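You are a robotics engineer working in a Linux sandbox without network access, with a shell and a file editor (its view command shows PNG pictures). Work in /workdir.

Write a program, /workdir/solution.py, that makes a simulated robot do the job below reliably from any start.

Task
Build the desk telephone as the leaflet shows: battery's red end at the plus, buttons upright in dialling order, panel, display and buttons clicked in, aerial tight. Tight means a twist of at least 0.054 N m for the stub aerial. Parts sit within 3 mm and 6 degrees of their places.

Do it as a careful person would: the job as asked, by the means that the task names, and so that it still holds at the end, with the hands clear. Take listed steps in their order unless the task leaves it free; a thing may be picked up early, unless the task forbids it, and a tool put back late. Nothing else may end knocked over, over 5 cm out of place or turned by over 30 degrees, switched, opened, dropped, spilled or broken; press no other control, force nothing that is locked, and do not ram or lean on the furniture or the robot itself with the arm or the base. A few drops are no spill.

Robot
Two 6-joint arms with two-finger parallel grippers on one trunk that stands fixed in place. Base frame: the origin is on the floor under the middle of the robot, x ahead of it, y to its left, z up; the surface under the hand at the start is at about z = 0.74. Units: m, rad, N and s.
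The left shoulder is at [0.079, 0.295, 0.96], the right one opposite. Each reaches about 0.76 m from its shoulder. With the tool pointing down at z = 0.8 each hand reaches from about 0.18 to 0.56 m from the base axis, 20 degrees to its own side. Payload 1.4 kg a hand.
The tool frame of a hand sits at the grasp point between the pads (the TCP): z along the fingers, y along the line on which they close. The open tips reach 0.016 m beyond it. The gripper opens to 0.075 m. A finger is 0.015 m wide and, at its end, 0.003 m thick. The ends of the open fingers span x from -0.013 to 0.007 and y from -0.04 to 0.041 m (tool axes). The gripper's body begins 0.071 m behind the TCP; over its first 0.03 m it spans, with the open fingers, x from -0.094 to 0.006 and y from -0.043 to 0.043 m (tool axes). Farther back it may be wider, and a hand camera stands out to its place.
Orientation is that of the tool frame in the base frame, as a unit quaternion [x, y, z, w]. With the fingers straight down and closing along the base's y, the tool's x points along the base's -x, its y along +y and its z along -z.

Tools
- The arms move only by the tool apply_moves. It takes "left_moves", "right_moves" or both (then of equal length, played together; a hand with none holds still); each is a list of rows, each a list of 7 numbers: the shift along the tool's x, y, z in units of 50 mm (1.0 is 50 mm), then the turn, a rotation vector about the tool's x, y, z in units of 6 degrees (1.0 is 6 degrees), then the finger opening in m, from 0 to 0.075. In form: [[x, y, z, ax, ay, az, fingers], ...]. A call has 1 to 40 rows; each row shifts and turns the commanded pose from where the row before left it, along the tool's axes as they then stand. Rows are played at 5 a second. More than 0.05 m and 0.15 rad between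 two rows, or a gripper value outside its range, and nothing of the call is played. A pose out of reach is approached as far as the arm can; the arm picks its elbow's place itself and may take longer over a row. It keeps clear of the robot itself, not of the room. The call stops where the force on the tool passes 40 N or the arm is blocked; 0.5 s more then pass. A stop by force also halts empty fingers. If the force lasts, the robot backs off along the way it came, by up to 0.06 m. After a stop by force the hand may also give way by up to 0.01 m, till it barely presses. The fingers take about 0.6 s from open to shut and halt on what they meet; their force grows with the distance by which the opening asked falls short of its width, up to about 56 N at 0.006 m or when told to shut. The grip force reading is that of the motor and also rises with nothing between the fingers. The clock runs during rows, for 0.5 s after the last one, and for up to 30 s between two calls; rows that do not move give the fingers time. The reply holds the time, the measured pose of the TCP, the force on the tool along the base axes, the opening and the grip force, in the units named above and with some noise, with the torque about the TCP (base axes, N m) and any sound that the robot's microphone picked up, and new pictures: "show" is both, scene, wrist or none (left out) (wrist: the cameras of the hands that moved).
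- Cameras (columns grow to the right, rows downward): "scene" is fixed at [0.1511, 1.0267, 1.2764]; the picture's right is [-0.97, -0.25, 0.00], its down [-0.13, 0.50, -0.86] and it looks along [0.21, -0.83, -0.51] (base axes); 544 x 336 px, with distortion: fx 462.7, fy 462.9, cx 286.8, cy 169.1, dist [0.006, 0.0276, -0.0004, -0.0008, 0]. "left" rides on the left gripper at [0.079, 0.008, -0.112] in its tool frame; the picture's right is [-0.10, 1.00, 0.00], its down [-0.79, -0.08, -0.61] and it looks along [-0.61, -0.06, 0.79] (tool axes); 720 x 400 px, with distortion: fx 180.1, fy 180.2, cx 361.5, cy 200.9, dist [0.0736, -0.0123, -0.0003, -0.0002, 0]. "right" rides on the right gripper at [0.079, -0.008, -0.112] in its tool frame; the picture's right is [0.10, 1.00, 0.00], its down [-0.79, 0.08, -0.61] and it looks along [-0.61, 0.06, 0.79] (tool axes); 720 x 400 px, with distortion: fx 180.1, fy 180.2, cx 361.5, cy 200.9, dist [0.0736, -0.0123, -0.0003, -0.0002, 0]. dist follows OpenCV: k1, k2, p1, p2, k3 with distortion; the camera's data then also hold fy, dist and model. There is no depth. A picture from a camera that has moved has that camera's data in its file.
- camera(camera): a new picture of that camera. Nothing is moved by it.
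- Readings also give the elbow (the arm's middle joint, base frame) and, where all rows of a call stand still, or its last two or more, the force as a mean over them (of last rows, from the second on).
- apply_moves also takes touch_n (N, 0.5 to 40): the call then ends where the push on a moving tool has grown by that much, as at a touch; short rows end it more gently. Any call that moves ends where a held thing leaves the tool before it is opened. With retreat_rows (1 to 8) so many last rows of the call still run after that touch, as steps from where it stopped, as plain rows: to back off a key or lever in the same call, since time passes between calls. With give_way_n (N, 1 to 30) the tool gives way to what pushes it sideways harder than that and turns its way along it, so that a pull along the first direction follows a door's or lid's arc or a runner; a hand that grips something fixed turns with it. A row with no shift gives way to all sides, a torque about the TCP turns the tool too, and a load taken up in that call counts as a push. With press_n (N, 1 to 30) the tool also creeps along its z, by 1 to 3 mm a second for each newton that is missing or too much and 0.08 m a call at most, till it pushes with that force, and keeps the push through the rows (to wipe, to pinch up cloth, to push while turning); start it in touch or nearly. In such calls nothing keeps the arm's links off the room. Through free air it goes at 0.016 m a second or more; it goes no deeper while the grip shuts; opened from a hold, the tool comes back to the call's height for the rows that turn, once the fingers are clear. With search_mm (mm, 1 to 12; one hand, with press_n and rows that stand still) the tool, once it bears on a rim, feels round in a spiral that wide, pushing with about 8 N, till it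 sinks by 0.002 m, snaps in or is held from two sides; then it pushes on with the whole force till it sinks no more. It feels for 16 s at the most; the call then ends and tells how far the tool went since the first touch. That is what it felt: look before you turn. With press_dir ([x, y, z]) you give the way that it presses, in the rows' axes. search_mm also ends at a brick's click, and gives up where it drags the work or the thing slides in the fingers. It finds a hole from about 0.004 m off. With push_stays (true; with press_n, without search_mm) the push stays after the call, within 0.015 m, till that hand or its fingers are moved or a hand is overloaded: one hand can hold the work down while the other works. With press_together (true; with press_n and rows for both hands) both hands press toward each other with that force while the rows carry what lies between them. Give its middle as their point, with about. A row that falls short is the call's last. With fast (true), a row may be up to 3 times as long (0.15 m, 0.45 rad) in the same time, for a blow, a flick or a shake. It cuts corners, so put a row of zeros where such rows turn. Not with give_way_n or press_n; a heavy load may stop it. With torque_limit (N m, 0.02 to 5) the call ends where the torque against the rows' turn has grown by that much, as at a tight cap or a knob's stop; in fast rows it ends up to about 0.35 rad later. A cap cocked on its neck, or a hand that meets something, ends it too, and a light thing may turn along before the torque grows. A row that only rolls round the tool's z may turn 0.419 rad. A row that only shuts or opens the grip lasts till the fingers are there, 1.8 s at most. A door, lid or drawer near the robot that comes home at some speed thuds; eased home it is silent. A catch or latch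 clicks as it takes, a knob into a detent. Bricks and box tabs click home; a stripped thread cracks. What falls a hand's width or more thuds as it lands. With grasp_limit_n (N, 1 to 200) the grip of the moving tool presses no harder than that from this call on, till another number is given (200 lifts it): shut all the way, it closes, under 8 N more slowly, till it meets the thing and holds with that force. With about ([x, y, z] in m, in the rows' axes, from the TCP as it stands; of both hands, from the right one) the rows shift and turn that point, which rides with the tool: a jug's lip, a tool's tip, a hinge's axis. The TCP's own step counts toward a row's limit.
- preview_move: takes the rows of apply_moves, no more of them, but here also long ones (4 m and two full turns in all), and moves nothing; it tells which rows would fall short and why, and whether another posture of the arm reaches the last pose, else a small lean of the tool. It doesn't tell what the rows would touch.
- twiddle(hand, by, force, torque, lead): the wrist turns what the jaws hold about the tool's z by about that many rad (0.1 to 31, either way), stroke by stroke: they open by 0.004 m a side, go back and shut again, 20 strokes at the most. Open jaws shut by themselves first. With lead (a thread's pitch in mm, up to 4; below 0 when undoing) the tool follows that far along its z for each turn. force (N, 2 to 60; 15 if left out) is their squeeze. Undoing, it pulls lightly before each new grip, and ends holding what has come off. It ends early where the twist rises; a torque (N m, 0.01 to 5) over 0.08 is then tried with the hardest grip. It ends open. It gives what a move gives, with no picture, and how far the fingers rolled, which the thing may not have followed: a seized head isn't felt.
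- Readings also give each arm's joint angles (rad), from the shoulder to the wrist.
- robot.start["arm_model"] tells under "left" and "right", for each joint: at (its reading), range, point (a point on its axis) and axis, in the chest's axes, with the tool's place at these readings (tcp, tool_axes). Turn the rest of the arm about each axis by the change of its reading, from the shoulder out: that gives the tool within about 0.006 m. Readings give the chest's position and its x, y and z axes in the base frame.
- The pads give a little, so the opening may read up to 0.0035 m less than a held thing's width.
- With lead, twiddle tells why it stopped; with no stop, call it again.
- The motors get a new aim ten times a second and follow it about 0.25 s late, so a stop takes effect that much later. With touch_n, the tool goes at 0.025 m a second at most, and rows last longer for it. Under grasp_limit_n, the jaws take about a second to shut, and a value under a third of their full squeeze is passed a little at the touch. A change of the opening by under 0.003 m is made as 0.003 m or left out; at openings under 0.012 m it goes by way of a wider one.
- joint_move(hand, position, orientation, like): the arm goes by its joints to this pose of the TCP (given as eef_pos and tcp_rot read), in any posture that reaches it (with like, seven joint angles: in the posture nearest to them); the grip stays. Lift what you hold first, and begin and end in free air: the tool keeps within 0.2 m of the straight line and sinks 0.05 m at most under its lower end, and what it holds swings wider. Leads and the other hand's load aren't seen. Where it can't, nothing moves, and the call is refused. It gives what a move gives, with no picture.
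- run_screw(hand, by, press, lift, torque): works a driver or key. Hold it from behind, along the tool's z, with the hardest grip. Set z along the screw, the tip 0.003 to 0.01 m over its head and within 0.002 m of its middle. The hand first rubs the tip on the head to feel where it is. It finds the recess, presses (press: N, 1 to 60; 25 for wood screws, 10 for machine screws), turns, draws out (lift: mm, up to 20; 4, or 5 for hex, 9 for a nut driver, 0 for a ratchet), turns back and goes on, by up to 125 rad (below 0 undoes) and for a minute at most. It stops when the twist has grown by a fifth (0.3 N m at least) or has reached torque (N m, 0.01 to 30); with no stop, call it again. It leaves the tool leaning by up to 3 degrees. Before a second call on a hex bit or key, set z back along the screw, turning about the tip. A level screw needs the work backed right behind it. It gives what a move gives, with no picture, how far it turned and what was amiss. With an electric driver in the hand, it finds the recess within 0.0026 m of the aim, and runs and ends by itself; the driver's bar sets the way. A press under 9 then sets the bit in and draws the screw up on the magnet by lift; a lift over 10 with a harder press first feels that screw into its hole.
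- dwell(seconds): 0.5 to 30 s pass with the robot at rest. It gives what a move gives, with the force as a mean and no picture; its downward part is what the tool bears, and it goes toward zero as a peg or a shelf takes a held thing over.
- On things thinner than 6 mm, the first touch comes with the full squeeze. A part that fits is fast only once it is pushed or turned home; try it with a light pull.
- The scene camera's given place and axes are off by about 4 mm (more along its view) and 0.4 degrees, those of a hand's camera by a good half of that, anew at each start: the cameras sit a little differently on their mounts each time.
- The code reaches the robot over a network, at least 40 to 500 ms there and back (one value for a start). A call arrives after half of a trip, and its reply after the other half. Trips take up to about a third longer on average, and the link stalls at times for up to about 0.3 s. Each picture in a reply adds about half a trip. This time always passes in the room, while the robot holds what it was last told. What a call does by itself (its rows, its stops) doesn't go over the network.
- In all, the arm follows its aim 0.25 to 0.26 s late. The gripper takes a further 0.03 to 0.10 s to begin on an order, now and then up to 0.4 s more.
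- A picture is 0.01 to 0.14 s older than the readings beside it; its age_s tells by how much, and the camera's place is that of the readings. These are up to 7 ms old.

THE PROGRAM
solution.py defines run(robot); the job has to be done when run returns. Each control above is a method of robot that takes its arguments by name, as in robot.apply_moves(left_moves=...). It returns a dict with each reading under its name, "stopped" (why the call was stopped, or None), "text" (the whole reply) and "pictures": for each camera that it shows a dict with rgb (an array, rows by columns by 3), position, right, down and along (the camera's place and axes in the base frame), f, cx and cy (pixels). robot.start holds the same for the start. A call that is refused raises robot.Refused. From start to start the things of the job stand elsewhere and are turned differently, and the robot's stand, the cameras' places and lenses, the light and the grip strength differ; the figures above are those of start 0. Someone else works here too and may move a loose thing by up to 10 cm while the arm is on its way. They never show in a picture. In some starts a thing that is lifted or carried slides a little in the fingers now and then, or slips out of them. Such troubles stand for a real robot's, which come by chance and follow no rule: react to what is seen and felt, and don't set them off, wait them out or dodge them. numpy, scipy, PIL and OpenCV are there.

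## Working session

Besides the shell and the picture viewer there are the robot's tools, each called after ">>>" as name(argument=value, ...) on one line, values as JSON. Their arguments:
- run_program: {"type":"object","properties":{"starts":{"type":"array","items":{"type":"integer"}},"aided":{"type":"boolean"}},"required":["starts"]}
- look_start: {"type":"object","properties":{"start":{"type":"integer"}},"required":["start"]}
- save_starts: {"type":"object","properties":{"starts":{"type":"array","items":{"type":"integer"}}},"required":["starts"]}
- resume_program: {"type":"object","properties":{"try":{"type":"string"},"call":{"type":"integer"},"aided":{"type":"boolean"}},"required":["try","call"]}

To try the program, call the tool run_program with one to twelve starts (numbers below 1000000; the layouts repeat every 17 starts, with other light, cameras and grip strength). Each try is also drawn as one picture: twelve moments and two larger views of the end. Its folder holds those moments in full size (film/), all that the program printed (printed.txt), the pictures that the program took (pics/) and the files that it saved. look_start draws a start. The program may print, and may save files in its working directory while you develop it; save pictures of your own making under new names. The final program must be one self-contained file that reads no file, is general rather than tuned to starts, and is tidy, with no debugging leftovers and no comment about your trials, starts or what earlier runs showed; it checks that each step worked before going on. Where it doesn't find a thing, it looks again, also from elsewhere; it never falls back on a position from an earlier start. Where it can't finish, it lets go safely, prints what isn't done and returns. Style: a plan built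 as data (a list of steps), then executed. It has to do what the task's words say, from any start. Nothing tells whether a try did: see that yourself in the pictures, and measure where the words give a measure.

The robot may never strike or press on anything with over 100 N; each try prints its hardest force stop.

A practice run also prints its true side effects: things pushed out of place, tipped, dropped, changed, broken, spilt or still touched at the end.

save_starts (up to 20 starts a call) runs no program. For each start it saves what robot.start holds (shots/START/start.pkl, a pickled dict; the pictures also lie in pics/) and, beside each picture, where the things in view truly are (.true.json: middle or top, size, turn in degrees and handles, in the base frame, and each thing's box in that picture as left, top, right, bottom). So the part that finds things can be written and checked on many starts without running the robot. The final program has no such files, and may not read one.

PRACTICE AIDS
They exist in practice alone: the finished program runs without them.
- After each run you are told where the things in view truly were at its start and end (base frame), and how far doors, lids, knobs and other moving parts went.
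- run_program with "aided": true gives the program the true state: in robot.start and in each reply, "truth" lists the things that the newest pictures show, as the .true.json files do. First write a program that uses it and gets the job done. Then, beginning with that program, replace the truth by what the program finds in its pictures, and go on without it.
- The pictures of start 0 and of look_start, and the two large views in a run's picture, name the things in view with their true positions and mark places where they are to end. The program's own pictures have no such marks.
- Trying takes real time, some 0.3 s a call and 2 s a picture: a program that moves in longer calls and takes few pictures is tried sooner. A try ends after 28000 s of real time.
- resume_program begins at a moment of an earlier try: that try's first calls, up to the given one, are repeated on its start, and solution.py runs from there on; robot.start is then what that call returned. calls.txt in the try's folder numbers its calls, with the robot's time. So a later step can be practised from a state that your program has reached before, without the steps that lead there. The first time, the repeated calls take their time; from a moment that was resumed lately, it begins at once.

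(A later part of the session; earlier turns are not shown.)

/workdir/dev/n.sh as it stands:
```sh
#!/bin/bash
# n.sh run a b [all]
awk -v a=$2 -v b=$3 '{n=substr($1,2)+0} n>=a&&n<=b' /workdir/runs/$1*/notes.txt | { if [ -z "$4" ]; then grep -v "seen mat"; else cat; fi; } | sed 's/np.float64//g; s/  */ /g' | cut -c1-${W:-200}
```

```bash
cd /workdir; W=200 dev/n.sh 053_start30 0 90 | grep -v "held\|press\|found button" | head -60
```

```text
#0 STEP find the parts
#30 Finder 0.55/0.48 0.16/0.18 0.16/0.15 0.15/0.17
#30 found base [0.39 0.05 0.76] False [-0. -0. 1.]
#30 Finder 0.57/0.43 0.17/0.20 0.16/0.24 0.14/0.16
#30 found panel [0.42 0.23 0.76] False [-0. 0.01 1. ]
#30 Finder 0.49/0.25 0.48/0.60 0.46/0.28 0.32/0.17
#30 found handset [0.48 0.46 0.76] False [-0.01 0.07 1. ]
#30 Finder 0.62/0.78
#30 found board [ 0.56 -0.18 0.76] False [0. 0. 1.]
#30 Finder 0.61/0.72 0.20/0.17 0.17/0.18 0.16/0.22
#30 found display [ 0.56 -0.37 0.75] False [0.01 0.01 1. ]
#30 Finder 0.26/0.37
#30 Finder 0.67/0.83 0.37/0.39 0.23/0.28 0.22/0.24
#30 found speaker [0.27 0.2 0.75] False [-0.01 -0.01 1. ]
#30 Finder 0.65/0.73 0.48/0.20 0.43/0.27 0.20/0.00
#30 found aerial [ 0.48 -0.35 0.75] False [-0. 1. -0.04]
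#30 Finder 0.80/0.53 0.75/0.61 0.75/0.55 0.73/0.69 0.72/0.70 0.70/0.63 0.69/0.72 0.68/0.69 0.64/0.56 0.64/0.73 0.62/0.70 0.57/0.56 0.51/0.45 0.48/0.51 0.29/0.35 0.27/0.26 0.26/0.31 0.24/0.25 0.23/0.36
#30 Finder 0.51/0.64 0.17/0.20 0.16/0.15 0.15/0.19
#30 found base [0.39 0.05 0.76] False [ 0. -0. 1.]
#30 Finder 0.75/0.60 0.20/0.30 0.19/0.29 0.18/0.20
#30 found panel [0.42 0.23 0.76] False [0. 0. 1.]
#30 Finder 0.50/0.75 0.48/0.25 0.47/0.25 0.46/0.29
#30 found handset [0.48 0.46 0.76] False [0. 0.05 1. ]
#30 Finder 0.63/0.77
#30 found board [ 0.56 -0.18 0.76] False [0. 0. 1.]
#30 Finder 0.62/0.61 0.18/0.17 0.17/0.18 0.15/0.22
#30 found display [ 0.55 -0.37 0.76] False [0.01 0. 1. ]
#30 Finder 0.24/0.38
#30 Finder 0.74/0.85 0.38/0.39 0.23/0.24 0.22/0.30
#30 found speaker [0.27 0.2 0.75] False [-0.01 -0.02 1. ]
#30 Finder 0.66/0.77 0.48/0.19 0.44/0.29 0.21/0.22
#30 found aerial [ 0.48 -0.35 0.75] False [-0. 1. -0.04]
#30 Finder 0.83/0.71 0.78/0.66 0.77/0.66 0.76/0.72 0.74/0.73 0.71/0.69 0.70/0.73 0.69/0.71 0.68/0.75 0.68/0.65 0.61/0.75 0.59/0.72 0.53/0.47 0.48/0.52 0.28/0.34 0.27/0.31 0.25/0.27 0.25/0.27 0.23/0.36
#30 Finder 
#30 Finder 
#30 Finder 
#60 Finder 
#60 Finder 
#60 Finder 
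#60 Finder 
#60 TROUBLE find the parts can't find the battery
#90 Finder 
#90 Finder 0.37/0.54 0.15/0.20 0.14/0.19 0.13/0.09
#90 found base [0.36 0.09 0.76] False [0. 0. 1.]
#90 Finder 0.32/0.31 0.15/0.17 0.09/0.16 0.09/0.14
#90 Finder 0.46/0.39 0.45/0.25 0.45/0.25 0.41/0.31
#90 found handset [0.46 0.51 0.76] False [-0. 0.05 1. ]
#90 Finder 0.59/0.71
#90 found board [ 0.53 -0.13 0.76] False [-0.01 0.01 1. ]
#90 Finder 0.53/0.36 0.27/0.20 0.17/0.19 0.16/0.16
#90 found display [ 0.53 -0.32 0.75] False [0.01 0. 1. ]
#90 Finder 0.38/0.42
#90 found battery [0.33 0.51 0.75] False [0.12 0.2 0.97]
#90 Finder 0.46/0.54 0.29/0.19 0.28/0.21 0.26/0.20
#90 found speaker [0.24 0.25 0.75] False [-0.02 0.01 1. ]
#90 Finder 0.63/0.40 0.52/0.11 0.41/0.30 0.39/0.34
#90 found aerial [ 0.45 -0.31 0.75] False [ 0. 1. -0.04]
#90 Finder 0.79/0.62 0.78/0.48 0.74/0.62 0.74/0.57 0.70/0.48 0.70/0.68 0.67/0.67 0.67/0.71 0.63/0.26 0.62/0.46 0.61/0.38 0.61/0.69 0.53/0.61 0.24/0.29 0.23/0.20 0.21/0.13 0.21/0.22 0.20/0.18 0.20/0.11
```

```bash
cd /workdir; for s in 19 22 26 27; do echo == $s; n=$(grep SLIPPED runs/053_start$s/notes.txt | tail -1 | awk '{print substr($1,2)}'); W=150 dev/n.sh 053_start$s $n $((n+40)) | head -24; done
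```

```text
== 19
#279 SLIPPED display [ 0.43 -0.13 0.81] 0.0 
#279 TROUBLE fit the display dropped for a test
#287 Finder 0.43/0.53 0.20/0.00 0.13/0.02 0.08/0.12
#287 Finder 0.62/0.67 0.54/0.23 0.54/0.21 0.51/0.32
#287 HeapFinder 0.33/0.35 0.32/0.26 0.24/0.00 0.22/0.15
#287 HeapFinder 0.72/0.51 0.54/0.73 0.54/0.00 0.52/0.42
#287 found display [ 0.45 -0.15 0.76] False [-0. -0. 1.]
#287 TROUBLE fit the display no hand can get at the display
#287 TROUBLE fit the display no hand can get at the display
#287 TROUBLE fit the display no hand can get at the display
#287 TROUBLE fit the display no hand can get at the display
#287 TROUBLE fit the display no hand can get at the display
#287 TROUBLE fit the display no hand can get at the display
#287 TROUBLE fit the display no hand can get at the display
#287 TROUBLE fit the display no hand can get at the display
#287 TROUBLE fit the display no hand can get at the display
#287 TROUBLE fit the display no hand can get at the display
#287 TROUBLE fit the display no hand can get at the display
#287 STEP take the hands clear
== 22
#102 SLIPPED battery [0.35 0.14 0.8 ] 0.0 
#102 TROUBLE fit the battery dropped for a test
#110 Finder 0.06/0.10
#110 Finder 0.11/0.11
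#110 HeapFinder 0.07/0.12 0.06/0.11
#110 HeapFinder 0.06/0.13
#114 Finder 
#114 Finder 0.10/0.11
#114 HeapFinder 
#114 HeapFinder 
#114 Finder 
#114 Finder 0.10/0.11
#114 HeapFinder 
#114 HeapFinder 
#114 Finder 
#114 Finder 0.10/0.11
#114 HeapFinder 
#114 HeapFinder 
== 26
#56 SLIPPED speaker [0.4 0.3 0.82] 0.0 
#56 TROUBLE fit the speaker dropped for a test
#64 Finder 0.45/0.10 0.16/0.09 0.13/0.13 0.10/0.12
#64 Finder 0.58/0.36 0.20/0.44 0.20/0.19 0.19/0.42
#64 HeapFinder 0.56/0.26 0.48/0.00 0.47/0.21 0.46/0.00
#64 HeapFinder 0.53/0.45 0.50/0.00 0.48/0.37 0.47/0.31
#68 Finder 0.42/0.09 0.16/0.09 0.12/0.14 0.09/0.10
#68 Finder 0.66/0.41 0.20/0.44 0.19/0.42 0.17/0.31
#68 HeapFinder 0.61/0.25 0.48/0.00 0.46/0.00 0.41/0.23
#68 HeapFinder 0.57/0.44 0.50/0.00 0.47/0.31 0.45/0.26
#68 found speaker [0.42 0.3 0.75] False [ 0.01 -0. -1. ]
#70 check handset 0.78 [-0.5 1.5 0.13]
#70 TROUBLE fit the speaker no hand can get at the speaker
#72 check speaker 0.47 [ 0.06 0.28 -0.09]
#72 TROUBLE fit the speaker no hand can get at the speaker
#74 TROUBLE fit the speaker no hand can get at the speaker
#74 TROUBLE fit the speaker no hand can get at the speaker
#74 TROUBLE fit the speaker no hand can get at the speaker
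#76 take speaker left lean 29 sup 0.31 [-1.2 -6.4 -0. -0. -0.1 0.5]
#76 TROUBLE fit the speaker the speaker is not where it was
#80 check speaker 0.46 [-0.16 2.82 -0. ]
#82 take speaker left lean 29 sup 0.37 [ 1.3 5. -0. -0. 0.1 2.7]
#82 TROUBLE fit the speaker the speaker is not where it was
#86 check speaker 0.54 [ 0.51 -2.18 0.02]
== 27
#485 SLIPPED handset [0.48 0.23 0.83] 0.0 
#485 TROUBLE lay the handset in its cradle dropped for a test
#493 Finder 0.06/0.26
#493 Finder 0.10/0.20 0.06/0.04 0.06/0.06 0.06/0.05
#493 HeapFinder 0.46/0.19 0.37/0.28 0.33/0.19 0.33/0.25
#493 HeapFinder 0.50/0.04 0.47/0.27 0.40/0.45 0.36/0.30
#497 Finder 
#497 Finder 
#497 HeapFinder 0.44/0.35 0.40/0.13 0.40/0.26 0.27/0.15
#497 HeapFinder 0.46/0.20 0.43/0.01 0.43/0.29 0.42/0.30
#501 Finder 
#501 Finder 
#501 HeapFinder 0.40/0.23 0.38/0.26 0.24/0.17 0.15/0.18
#501 HeapFinder 0.44/0.23 0.42/0.22 0.42/0.25 0.28/0.03
#505 Finder 
#505 Finder 
#505 HeapFinder 0.36/0.21 0.36/0.19 0.23/0.15 0.13/0.12
#505 HeapFinder 0.44/0.20 0.39/0.21 0.39/0.23 0.25/0.18
```

```bash
cd /workdir; grep "found button" runs/053_start30/notes.txt | sed -n 14,26p | cut -c1-70; cd dev; python pv.py 053_start30 3 0.66 0,0,720,400 3 5 7 9 11 13; cp /tmp/a.png /tmp/b.png; python pv.py 053_start22 2 1 0,0,720,400 106 108 110 112
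```

```text
#30   found button 1 [ 0.32 -0.29  0.75] False [-0.02  0.02  1.  ]
#30   found button 2 [ 0.44 -0.23  0.75] False [-0.    1.    0.02]
#30   found button 3 [ 0.47 -0.1   0.75] False [-0.02  1.    0.03]
#30   found button call [ 0.38 -0.3   0.75] False [-0.    1.    0.01]
#30   found button 4 [ 0.42 -0.18  0.75] False [-0.01 -0.03  1.  ]
#30   found button 5 [ 0.42 -0.29  0.75] False [ 0.   -0.04  1.  ]
#30   found button 6 [ 0.32 -0.18  0.75] False [-0.03  0.01  1.  ]
#30   found button 7 [ 0.39 -0.21  0.75] False [ 0.01  1.   -0.  ]
#30   found button 8 [ 0.35 -0.12  0.75] False [ 0.01  1.   -0.02]
#30   found button 9 [ 0.45 -0.15  0.75] False [-0.    1.    0.04]
#30   found button * [ 0.3  -0.24  0.75] False [ 0.    1.   -0.01]
#30   found button 0 [ 0.27 -0.09  0.75] False [ 0.03  1.   -0.09]
#30   found button # [0.37 0.46 0.75] False [-0.21  0.96  0.18]
```

View /tmp/b.png

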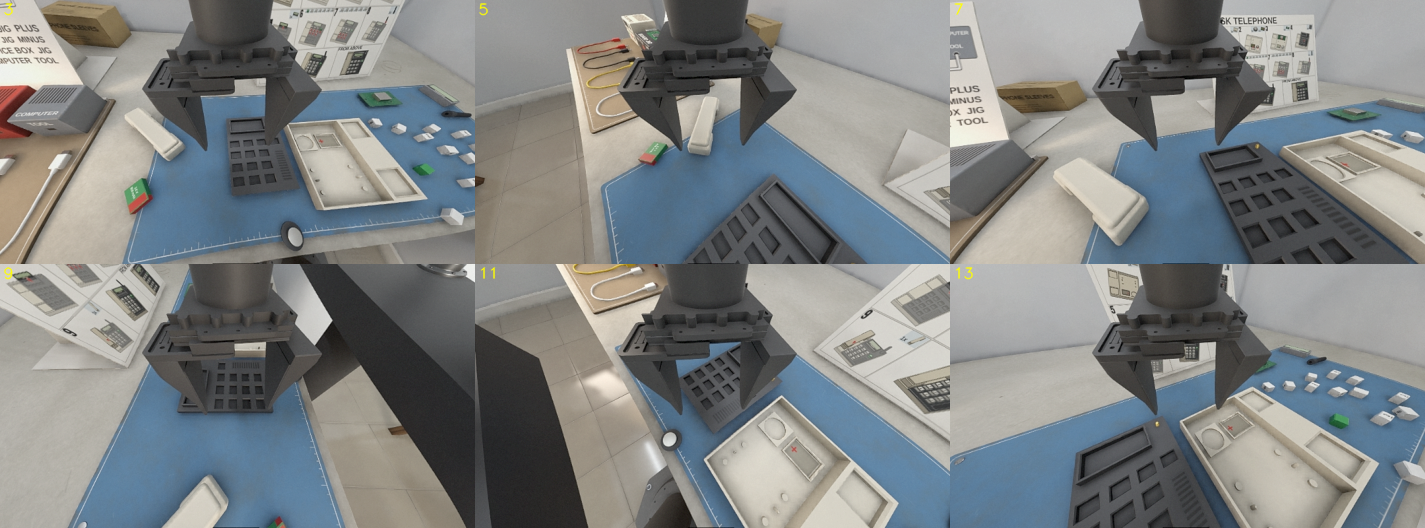

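View /tmp/a.png

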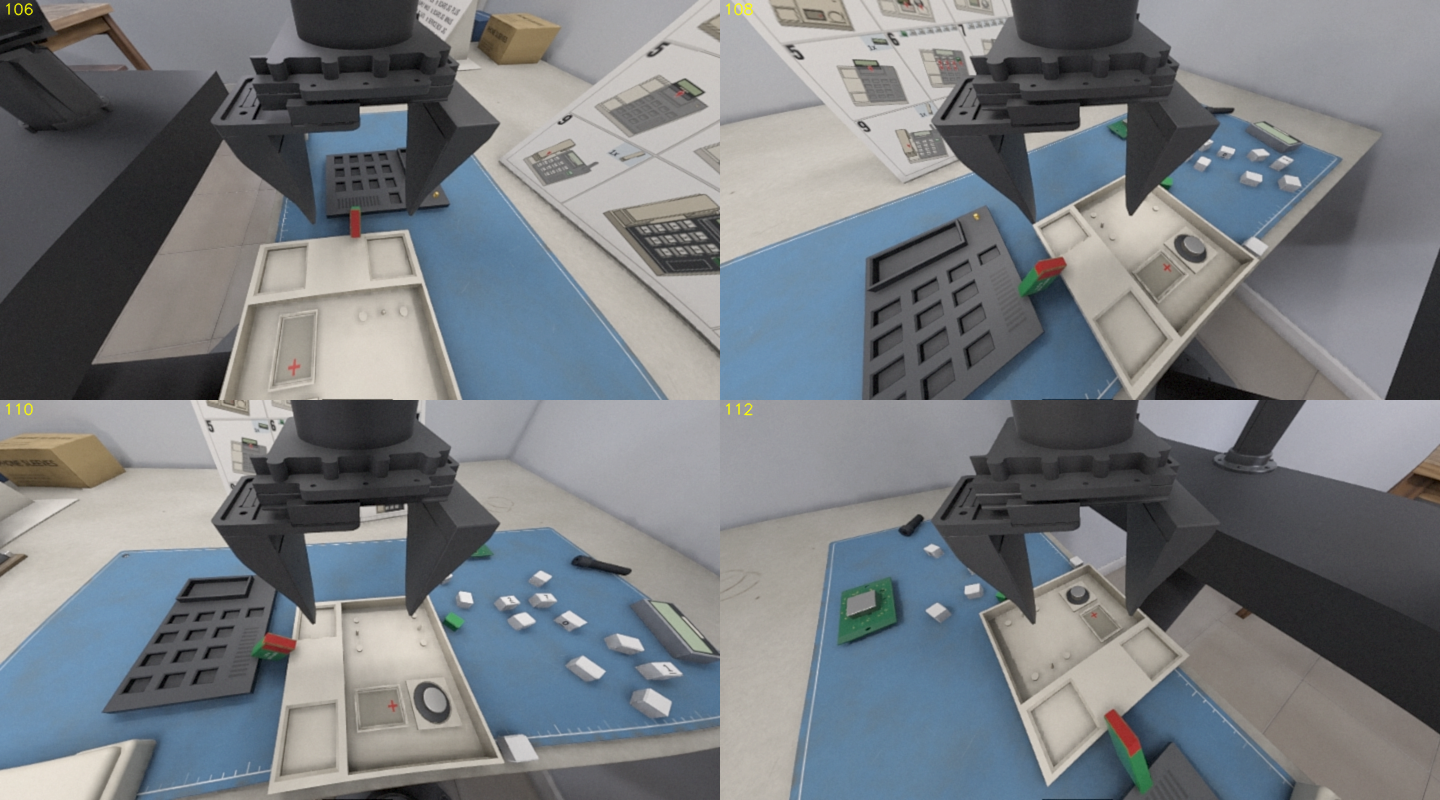

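```bash
cd /workdir/dev; python pv.py 053_start19 3 0.9 100,60,530,340 283 285 287; cp /tmp/a.png /tmp/b1.png; python pv.py 053_start26 3 0.9 100,60,530,340 60 64 68; cp /tmp/a.png /tmp/b2.png; python pv.py 053_start27 3 0.9 100,60,530,340 489 491 493; python -c "
import cv2,numpy as np
cv2.imwrite('/tmp/b.png',np.vstack([cv2.imread(f) for f in ('/tmp/b1.png','/tmp/b2.png','/tmp/a.png')]))"; cd ..; n=$(grep 'SLIPPED display' runs/053_start27/notes.txt | awk '{print substr($1,2)}'); W=170 dev/n.sh 053_start27 $n 485 | grep -v "held\|press\|sway" | head -70
```

```text
#284 SLIPPED display [ 0.37 -0.02 0.79] 0.0 
#284 TROUBLE fit the display dropped for a test
#292 Finder 0.14/0.13 0.11/0.13 0.11/0.13 0.10/0.12
#292 Finder 0.39/0.48 0.34/0.48 0.34/0.37 0.33/0.52
#292 HeapFinder 0.62/0.83 0.38/0.28 0.26/0.17 0.17/0.08
#292 HeapFinder 0.85/0.66 0.72/0.81 0.61/0.64 0.58/0.39
#292 found display [ 0.39 -0.03 0.77] True [ 0. -0.02 1. ]
#294 check button 7 0.00 [ 0. 0. -0.12]
#300 Finder 0.25/0.20 0.16/0.27 0.16/0.29 0.16/0.28
#302 Finder 0.19/0.30 0.16/0.27 0.16/0.28 0.16/0.29
#306 Finder 0.12/0.28 0.11/0.19 0.11/0.21 0.11/0.19
#310 Finder 0.17/0.23 0.13/0.23 0.13/0.23 0.09/0.21
#340 Finder 0.28/0.25 0.28/0.26 0.24/0.26 0.24/0.26
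#343 Finder 0.28/0.26 0.24/0.26 0.24/0.26 0.23/0.25
#348 Finder 0.24/0.26 0.23/0.21 0.23/0.25 0.23/0.23
#353 Finder 0.23/0.22 0.22/0.24 0.19/0.23 0.19/0.15
#353 TROUBLE fit the display can't find the button 7
#362 Finder 0.31/0.34 0.31/0.40 0.22/0.30 0.21/0.27
#362 HeapFinder 0.79/0.00 0.56/0.33 0.43/0.31 0.39/0.33
#362 found button 7 [0.3 0.03 0.76] False [-0.03 0.05 1. ]
#362 hop display 0.07 None 0.0 [0 0]
#365 take display left lean 1 sup 0.83 [ 0.1 0. 0.3 0. 0.5 -0.2]
#369 grip [-0.6 0.9 -0.7 0.3 0.3 -0.1] w 30.8 sup 0.75 [ 0.3 0.1 0.3 0.1 -0.4 -0.2] sz 0.31
#372 sight off [-1.4 0.4 27.4 0. 0.2 -0.7] push -0.17
#374 sight off [-0.4 -0.4 14.5 0.1 0.2 -0.1] push 0.32
#376 settled in 2 [ 0.2 -0.5 0.8 0.1 0.2 -0. ]
#377 kin [-0.3 -0.3 6.1 0.1 0.2 -0.1] 
#381 sight off [0. 0.4 2.5 0.2 0.1 0. ] push 8.22
#389 done display 0.88 [-1. -0.1 0.8 -0.9 1.6 -0. ] 1.3 ['snap']
#389 STEP lay the handset in its cradle
#391 check button 7 0.17 [-1.71 -0.14 -1.56]
#397 Finder 0.59/0.67 0.30/0.42 0.19/0.30 0.15/0.31
#397 HeapFinder 0.63/0.00
#397 found button 7 [ 0.39 -0.03 0.75] False [-0.01 1. 0.01]
#397 hop handset 0.39 None 0.0 [0 0]
#399 take handset left lean 9 sup 0.57 [ 1.1 -0.4 -0.4 -0.1 -0.2 -1.9]
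#405 grip [-0.2 0.1 -1.3 0. 0.2 -0.2] w 37.5 sup 0.47 [-1.5 -0.3 -0.4 0.1 0.2 -0.3] sz 0.39
#408 sight off [-0.4 4.5 24.5 1. -0.1 -0.4] push 0.17
#410 sight off [ 0.5 0.5 12.8 0.4 0. 0.3] push 0.26
#416 settled in 6 [ 0. -0.2 -0.3 0.1 0.2 0.6]
#417 kin [-0.5 -0.3 6.4 -0.5 0.3 0.7] 
#426 sight off [ 1. -3.6 4. -6.3 -0. 0.3] push 7.31
#429 sight off [-2.6 1.3 17.2 -0.1 0.4 0. ] push 0.0
#430 settled in 1 [ 0.3 -0. 0.4 -0.1 0.2 -0. ]
#431 kin [ 1.1 -1.4 5.7 -0.7 0.1 0. ] 
#438 sight off [ 1.7 -3.3 6.1 -5.6 0.3 0.3] push 5.72
#441 sight off [-3.1 0.6 12.2 -0.2 0.5 0.1] push -1.85
#444 settled in 3 [ 0.2 0.2 -0.8 -0.1 0.2 -0.1]
#445 kin [-0.2 -1.4 4.7 -0.5 -0. 0. ] 
#450 sight off [ 1. -3.5 5.7 -4.8 0.1 0.2] push 8.47
#453 sight off [-2.8 -1.8 15.7 -1.3 0.3 -0.8] push -1.49
#459 settled in 6 [ 0.2 -0.3 0.2 -0.2 -0.3 0.1]
#460 kin [-0.8 -2. 5.3 -0.7 -0.3 0.1] 
#465 sight off [ 0. -2.8 5.3 -1.6 -0.2 0.3] push 7.46
#468 sight off [-3.7 0. 15. -0.1 0.9 0.1] push -1.35
#473 settled in 5 [-0.5 0.1 -0.3 0. -0.5 0. ]
#474 kin [-1.1 -2.3 5. -0.5 -0.4 0. ] 
#480 sight off [-0.4 -2.9 4.8 -1.8 -0.3 0. ] push 8.84
#481 TROUBLE lay the handset in its cradle the handset does not go in
#485 SLIPPED handset [0.48 0.23 0.83] 0.0 
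#485 TROUBLE lay the handset in its cradle dropped for a test
```

View /tmp/b.png

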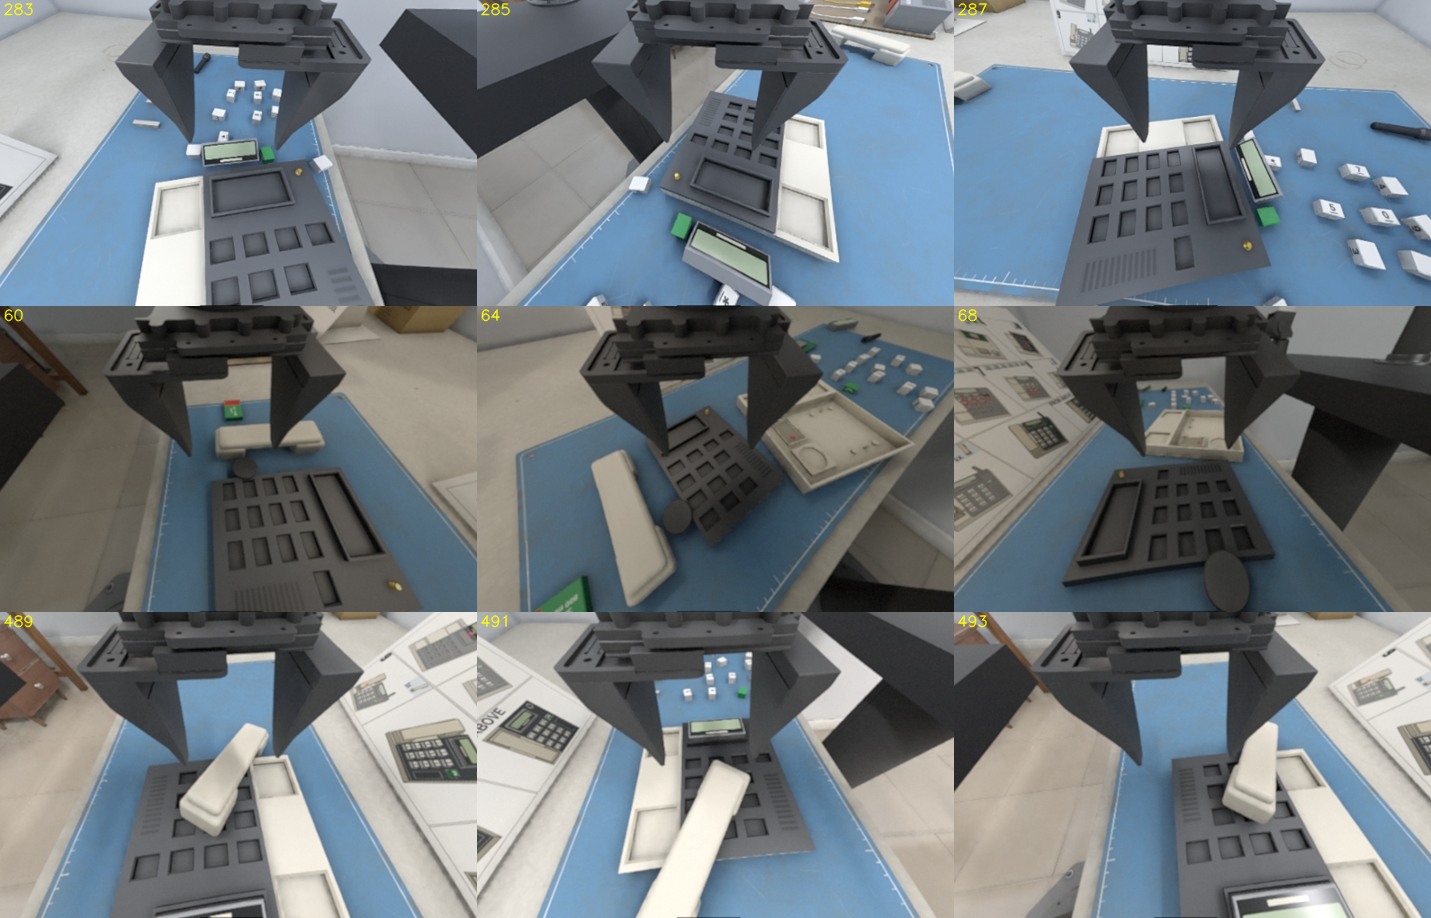

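```bash
cd /workdir; wc -l src/*.py; cat src/m_look.py
```

```text
    96 src/a_geo.py
   129 src/b_shape.py
    75 src/c_chain.py
   260 src/d_view.py
    53 src/e_hand.py
   100 src/f_calib.py
   268 src/g_parts.py
   217 src/h_arm.py
    56 src/i_room.py
   253 src/j_world.py
   213 src/k_find.py
   141 src/ka_read.py
   160 src/l_route.py
   205 src/m_look.py
   334 src/n_skills.py
    88 src/o_plan.py
  2648 total


# ---------------------------------------------------------------- looking round, and looking for what has gone astray

# For the right hand, and mirrored for the left: from the mat's middle ahead and sideways (m), height, yaw, pitch
SURVEY = [(-0.06, -0.26, 0.89, 0, -10), (0.0, -0.34, 0.86, -60, 0), (0.03, -0.30, 0.85, 10, 20),
          (-0.03, -0.29, 0.85, 85, -10), (-0.09, -0.16, 0.85, -60, -15), (0.02, -0.12, 0.85, 25, 10),
          (-0.06, -0.06, 0.86, 75, -5)]
OUTLOOKS = np.array([spin("z", yaw) @ spin("y", 180 - pitch) for yaw in range(0, 360, 30) for pitch in (0, 25, 45)])
LARGE_TO_SMALL = BASE, CASED, PANEL, HANDSET, BOARD, DISPLAY, BATTERY, SPEAKER, AERIAL, BUTTON


def clear_way(world, arm):
    """Sends the other arm to its rest."""
    other = world.other(arm)
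    if np.linalg.norm(other.T[:3, 3] - RESTS[other.side][:3, 3]) > 0.04:
        world.travel(other, RESTS[other.side])


def viewpoint(world, arm, ahead, sideways, height, yaw, pitch):
    """The tool's pose for a look at the mat, drawn toward the shoulder as far as the reach demands."""
    wanted = flat_pose(*(world.mat.T[:2, 3] + [ahead, sideways]), height, yaw) @ spin("y", 180 - pitch)
    homeward = np.r_[0.33, arm.chain.points[0, 1], height] - wanted[:3, 3]
    poses = np.array([shift(*share * homeward) @ wanted for share in np.linspace(0, 1, 21)])
    q, room = arm.calibration.postures(poses)
    free = world.relief(arm).clearance(arm, poses, q, OPEN, False)
    return poses[np.argmax((room > 0.1) & (free > 0.02))]


def look_round(world, arm):
    """Pictures of an arm's half of the mat from several viewpoints, with the fingers open."""
    clear_way(world, arm)
    arm.opening, mirror, views = OPEN, -1 if arm.side == "left" else 1, []
    for ahead, sideways, height, yaw, pitch in SURVEY:
        world.travel(arm, viewpoint(world, arm, ahead, sideways * mirror, height, yaw * mirror, pitch))
        views.append(world.look(arm))
    return views


def sharpness(arm, relief, cameras, points, normals):
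    """How many pixels a millimetre of each spot's surface takes up for each pose of a hand's camera (0 if hidden)."""
    sights = cameras[:, None, :3, 3] - points
    local = -sights @ cameras[:, :3, :3]
    depth = np.maximum(local[..., 2], 0.01)
    inside = (abs(local[..., 0]) < 1.45 * depth) & (abs(local[..., 1]) < 0.85 * depth)
    sharp = inside * np.maximum((unit(sights) * normals).sum(-1) - 0.2, 0) / 0.8 * 0.18 / depth
    index = np.nonzero(sharp > 0.3)
    hidden = gripper(round(OPEN / MM)).hides(arm.mount[:3, 3], apply(arm.mount, local[index]), 0.008)
    for way in (0.004, 0.012, 0.02, 0.03, 0.045) if relief else ():
        passed = (points + 0.004 * normals)[index[1]] + way * unit(sights[index])
        hidden |= passed[:, 2] - 0.003 * (1 - normals[index[1], 2]) < relief.maps["fine"][relief.cells(passed)]
    sharp[index] *= ~hidden
    return sharp * (sharp > 0.3)


def look_at(world, points, normals=UP, weights=1.0, before=(), enough=1.0):
    """A picture that shows spots well, the first of them for sure, and not from where those `before` were taken.

    Sharper than `enough` pixels a millimetre they need not be. Returns None if no hand can take one.
    """
    normals, choices = np.broadcast_to(normals, points.shape), []
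    steps = np.arange(-4, 5) * 0.03
    eyes = grid(steps, steps, MAT_TOP + np.array([0.06, 0.08, 0.11, 0.145, 0.18, 0.23])) + points[0] * [1, 1, 0]
    novelty = np.prod([np.ones(len(eyes))] + [ramp(np.linalg.norm(eyes - view.T[:3, 3], axis=1), 0.01, 0.07)
                                               for view in before], axis=0)
    for arm in world.arms.values():
        relief = world.relief(arm)
        cameras = np.tile(OUTLOOKS @ arm.mount, (len(eyes), 1, 1, 1))
        cameras[..., :3, 3] = eyes[:, None]
        cameras = cameras.reshape(-1, 4, 4)
        sharp = np.minimum(sharpness(arm, relief if normals[0, 2] < 0.5 else None, cameras, points, normals), enough)
        scores = (sharp ** 2 * weights).sum(1) * (sharp[:, 0] > 0.55 * min(1.0, enough)) * novelty.repeat(len(OUTLOOKS))
        tools = cameras[scores > 0] @ inverse(arm.mount)
        near = arm.chain.solve(tools)[1] > -0.1
        tools, scores = tools[near], scores[scores > 0][near]
        scores *= 1 - 0.3 * np.linalg.norm(tools[:, :3, 3] - arm.T[:3, 3], axis=1) - 0.1 * (1 + tools[:, 2, 2])
        for index in np.array_split(np.argsort(-scores), len(scores) // 600 + 1) if len(scores) else ():
            q, room = arm.calibration.postures(tools[index])
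            fit = index[(room > 0.08) & (relief.clearance(arm, tools[index], q, OPEN, False) > 0.012)]
            if len(fit):
                choices.append((scores[fit[0]], arm, tools[fit[0]]))
                break
    if not choices:
        return None
    _, arm, tool = max(choices, key=lambda choice: choice[0])
    clear_way(world, arm)
    arm.opening = OPEN
    world.travel(arm, tool)
    return world.look(arm)


def find_missing(world, finders):
    """Gives the missing parts the best places that the finders have for them."""
    for kind in LARGE_TO_SMALL:
        waiting = [part for part in world.missing() if part.kind is kind]
        kinds = [kind] * bool(waiting) + [OVERTURNED[kind] for part in waiting if part.fallen and kind in OVERTURNED]
        finds = [find for finder in finders for sort in kinds for find in finder.finds(sort, len(waiting))]
        for _, trial, finder in sorted(finds, key=lambda find: -find[0]):
            if waiting and finder.possible(kind, trial.middle[None, :2])[0]:
                part = waiting.pop(0)
                part.kind, part.T, part.leeway = trial.kind, trial.T, trial.leeway
                part.perched, part.raised = trial.perched, trial.raised
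                note('  found', part.name, part.middle.round(3), part.perched, part.T[2, :3].round(2))  #D


def search(world, views, middle=None, span=1.0):
    """Looks for the missing parts in some pictures, and in further ones of the likeliest places."""
    for closer in range(4):
        fallen = any(part.fallen for part in world.missing()) and world.phone.T is not None
        finders = [sort(world, views, middle, span) for sort in (Finder, HeapFinder)[:1 + fallen]]
        find_missing(world, finders)
        if not world.missing() or closer == 3:
            return
        for finder in finders:
            for place, *_ in finder.candidates(world.missing()[0].kind, 1 + closer)[-2:]:
                view = look_at(world, finder.spot(place)[None], before=views)
                views = views + [view] * bool(view)


def seek(world):
    """Finds the parts that have gone astray: round where they last were, and else all over the table."""
    for part in world.missing():
        if part.T is None and part.last_seen is not None:
            print(f"Looking for the {part.name}.")
            spots = np.r_[[(0, 0, 0)], grid(*[(-0.09, -0.03, 0.03, 0.09)] * 2, [0])] + [*part.last_seen[:2], MAT_TOP]
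            views, weights = [], np.ones(len(spots))
            for _ in range(3):
                view = look_at(world, spots, weights=weights, before=views, enough=0.8)
                if view:
                    views.append(view)
                    weights *= np.where(view.shows(spots) & ~view.hidden(spots), 0.4, 1)
            if views:
                search(world, views, part.last_seen, 0.13)
    if world.missing():
        search(world, [view for arm in world.arms.values() for view in look_round(world, arm)])
    if world.missing():
        for part in world.missing():
            part.fallen |= part.last_seen is not None
        raise Trouble("can't find the " + ", the ".join(part.name for part in world.missing()))


def account(world):
    """Makes sure of the parts that the latest pictures have not borne out, once those that have fallen are found."""
    for _ in range(6):
        for part in world.lying():
            if part.misses and not (part is world.phone and any(other.fallen for other in world.missing())):
                near = part.middle
                view = look_at(world, near[None], enough=1.1 if part.shape.radius < 0.05 else 0.8)
                support = world.refit(part, [view]) * painted(part, [view]) ** 0.5 if view else 0.0
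                note(' check', part.name, '%.2f' % support, (part.middle - near) / MM)  #D
                part.misses = 0
                if support < 0.45:
                    part.lose(near)
        if not world.missing():
            return
        seek(world)


def study(world, name):
    """Reads the loose buttons till it is clear which one has that name and which way it lies, as far as they show."""
    views = collections.defaultdict(list)
    while True:
        name_buttons(world)
        doubtful = [part for part in world.lying() if part.kind is BUTTON and part.margins[1] < CERTAIN]
        if world.parts[name] not in doubtful:
            return
        faces = [(part, part.T @ flip) for part in doubtful for flip in FLIPS[:1 if part.margins[0] > CERTAIN else 3:2]]
        faces = [(part, T) for part, T in faces if T[2, 2] > -0.5]
        waiting = [(part, T) for part, T in faces if len(views[part, tuple(T[:3, 2].round())]) < 2]
        if not waiting:
            return
        part, top = max(waiting, key=lambda face: (face[0].name == name, face[0].margins[0]))
        tried, tops = views[part, tuple(top[:3, 2].round())], np.array([top] + [T for _, T in faces])
        view = look_at(world, tops[:, :3, 3] + 0.017 * tops[:, :3, 2], tops[:, :3, 2], np.r_[3, np.ones(len(faces))],
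                       tried, 1.4)
        note(' study', part.name, np.round(part.margins), len(doubtful), 'seen' if view else 'no view')  #D
        tried += [view] if view else [None, None]


def survey(world):
    """Finds the mat and every part on it, and learns how the arms and their cameras truly sit."""
    start = world.robot.start
    world.find_mat(world.arms["left"], start["pictures"]["left"], tool_reading(start, "left"))
    views = []
    for arm in world.arms.values():
        views += look_round(world, arm)
        world.find_fingers(arm, views[-len(SURVEY):])
    find_missing(world, [Finder(world, views)])
    for part in world.lying():
        part.trust(5)
    sources, views = [view.source for view in views], None
    views = world.locate_anew(sources)
    for part in world.parts.values():
        part.lose(None)
    search(world, views)
    seek(world)
    board = world.parts["board"]
    if abs(wrap(yaw_of(board.T) + 90)) > 90:
        board.T = board.T @ spin("z", 180)
    world.fixtures = [Body(rails_shape(), board.T)] if board.raised else []
    for view in views:
        view.blockers = world.lying()
        for part in view.blockers:
            if part.kind is BUTTON:
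                read_button(view, part)
```

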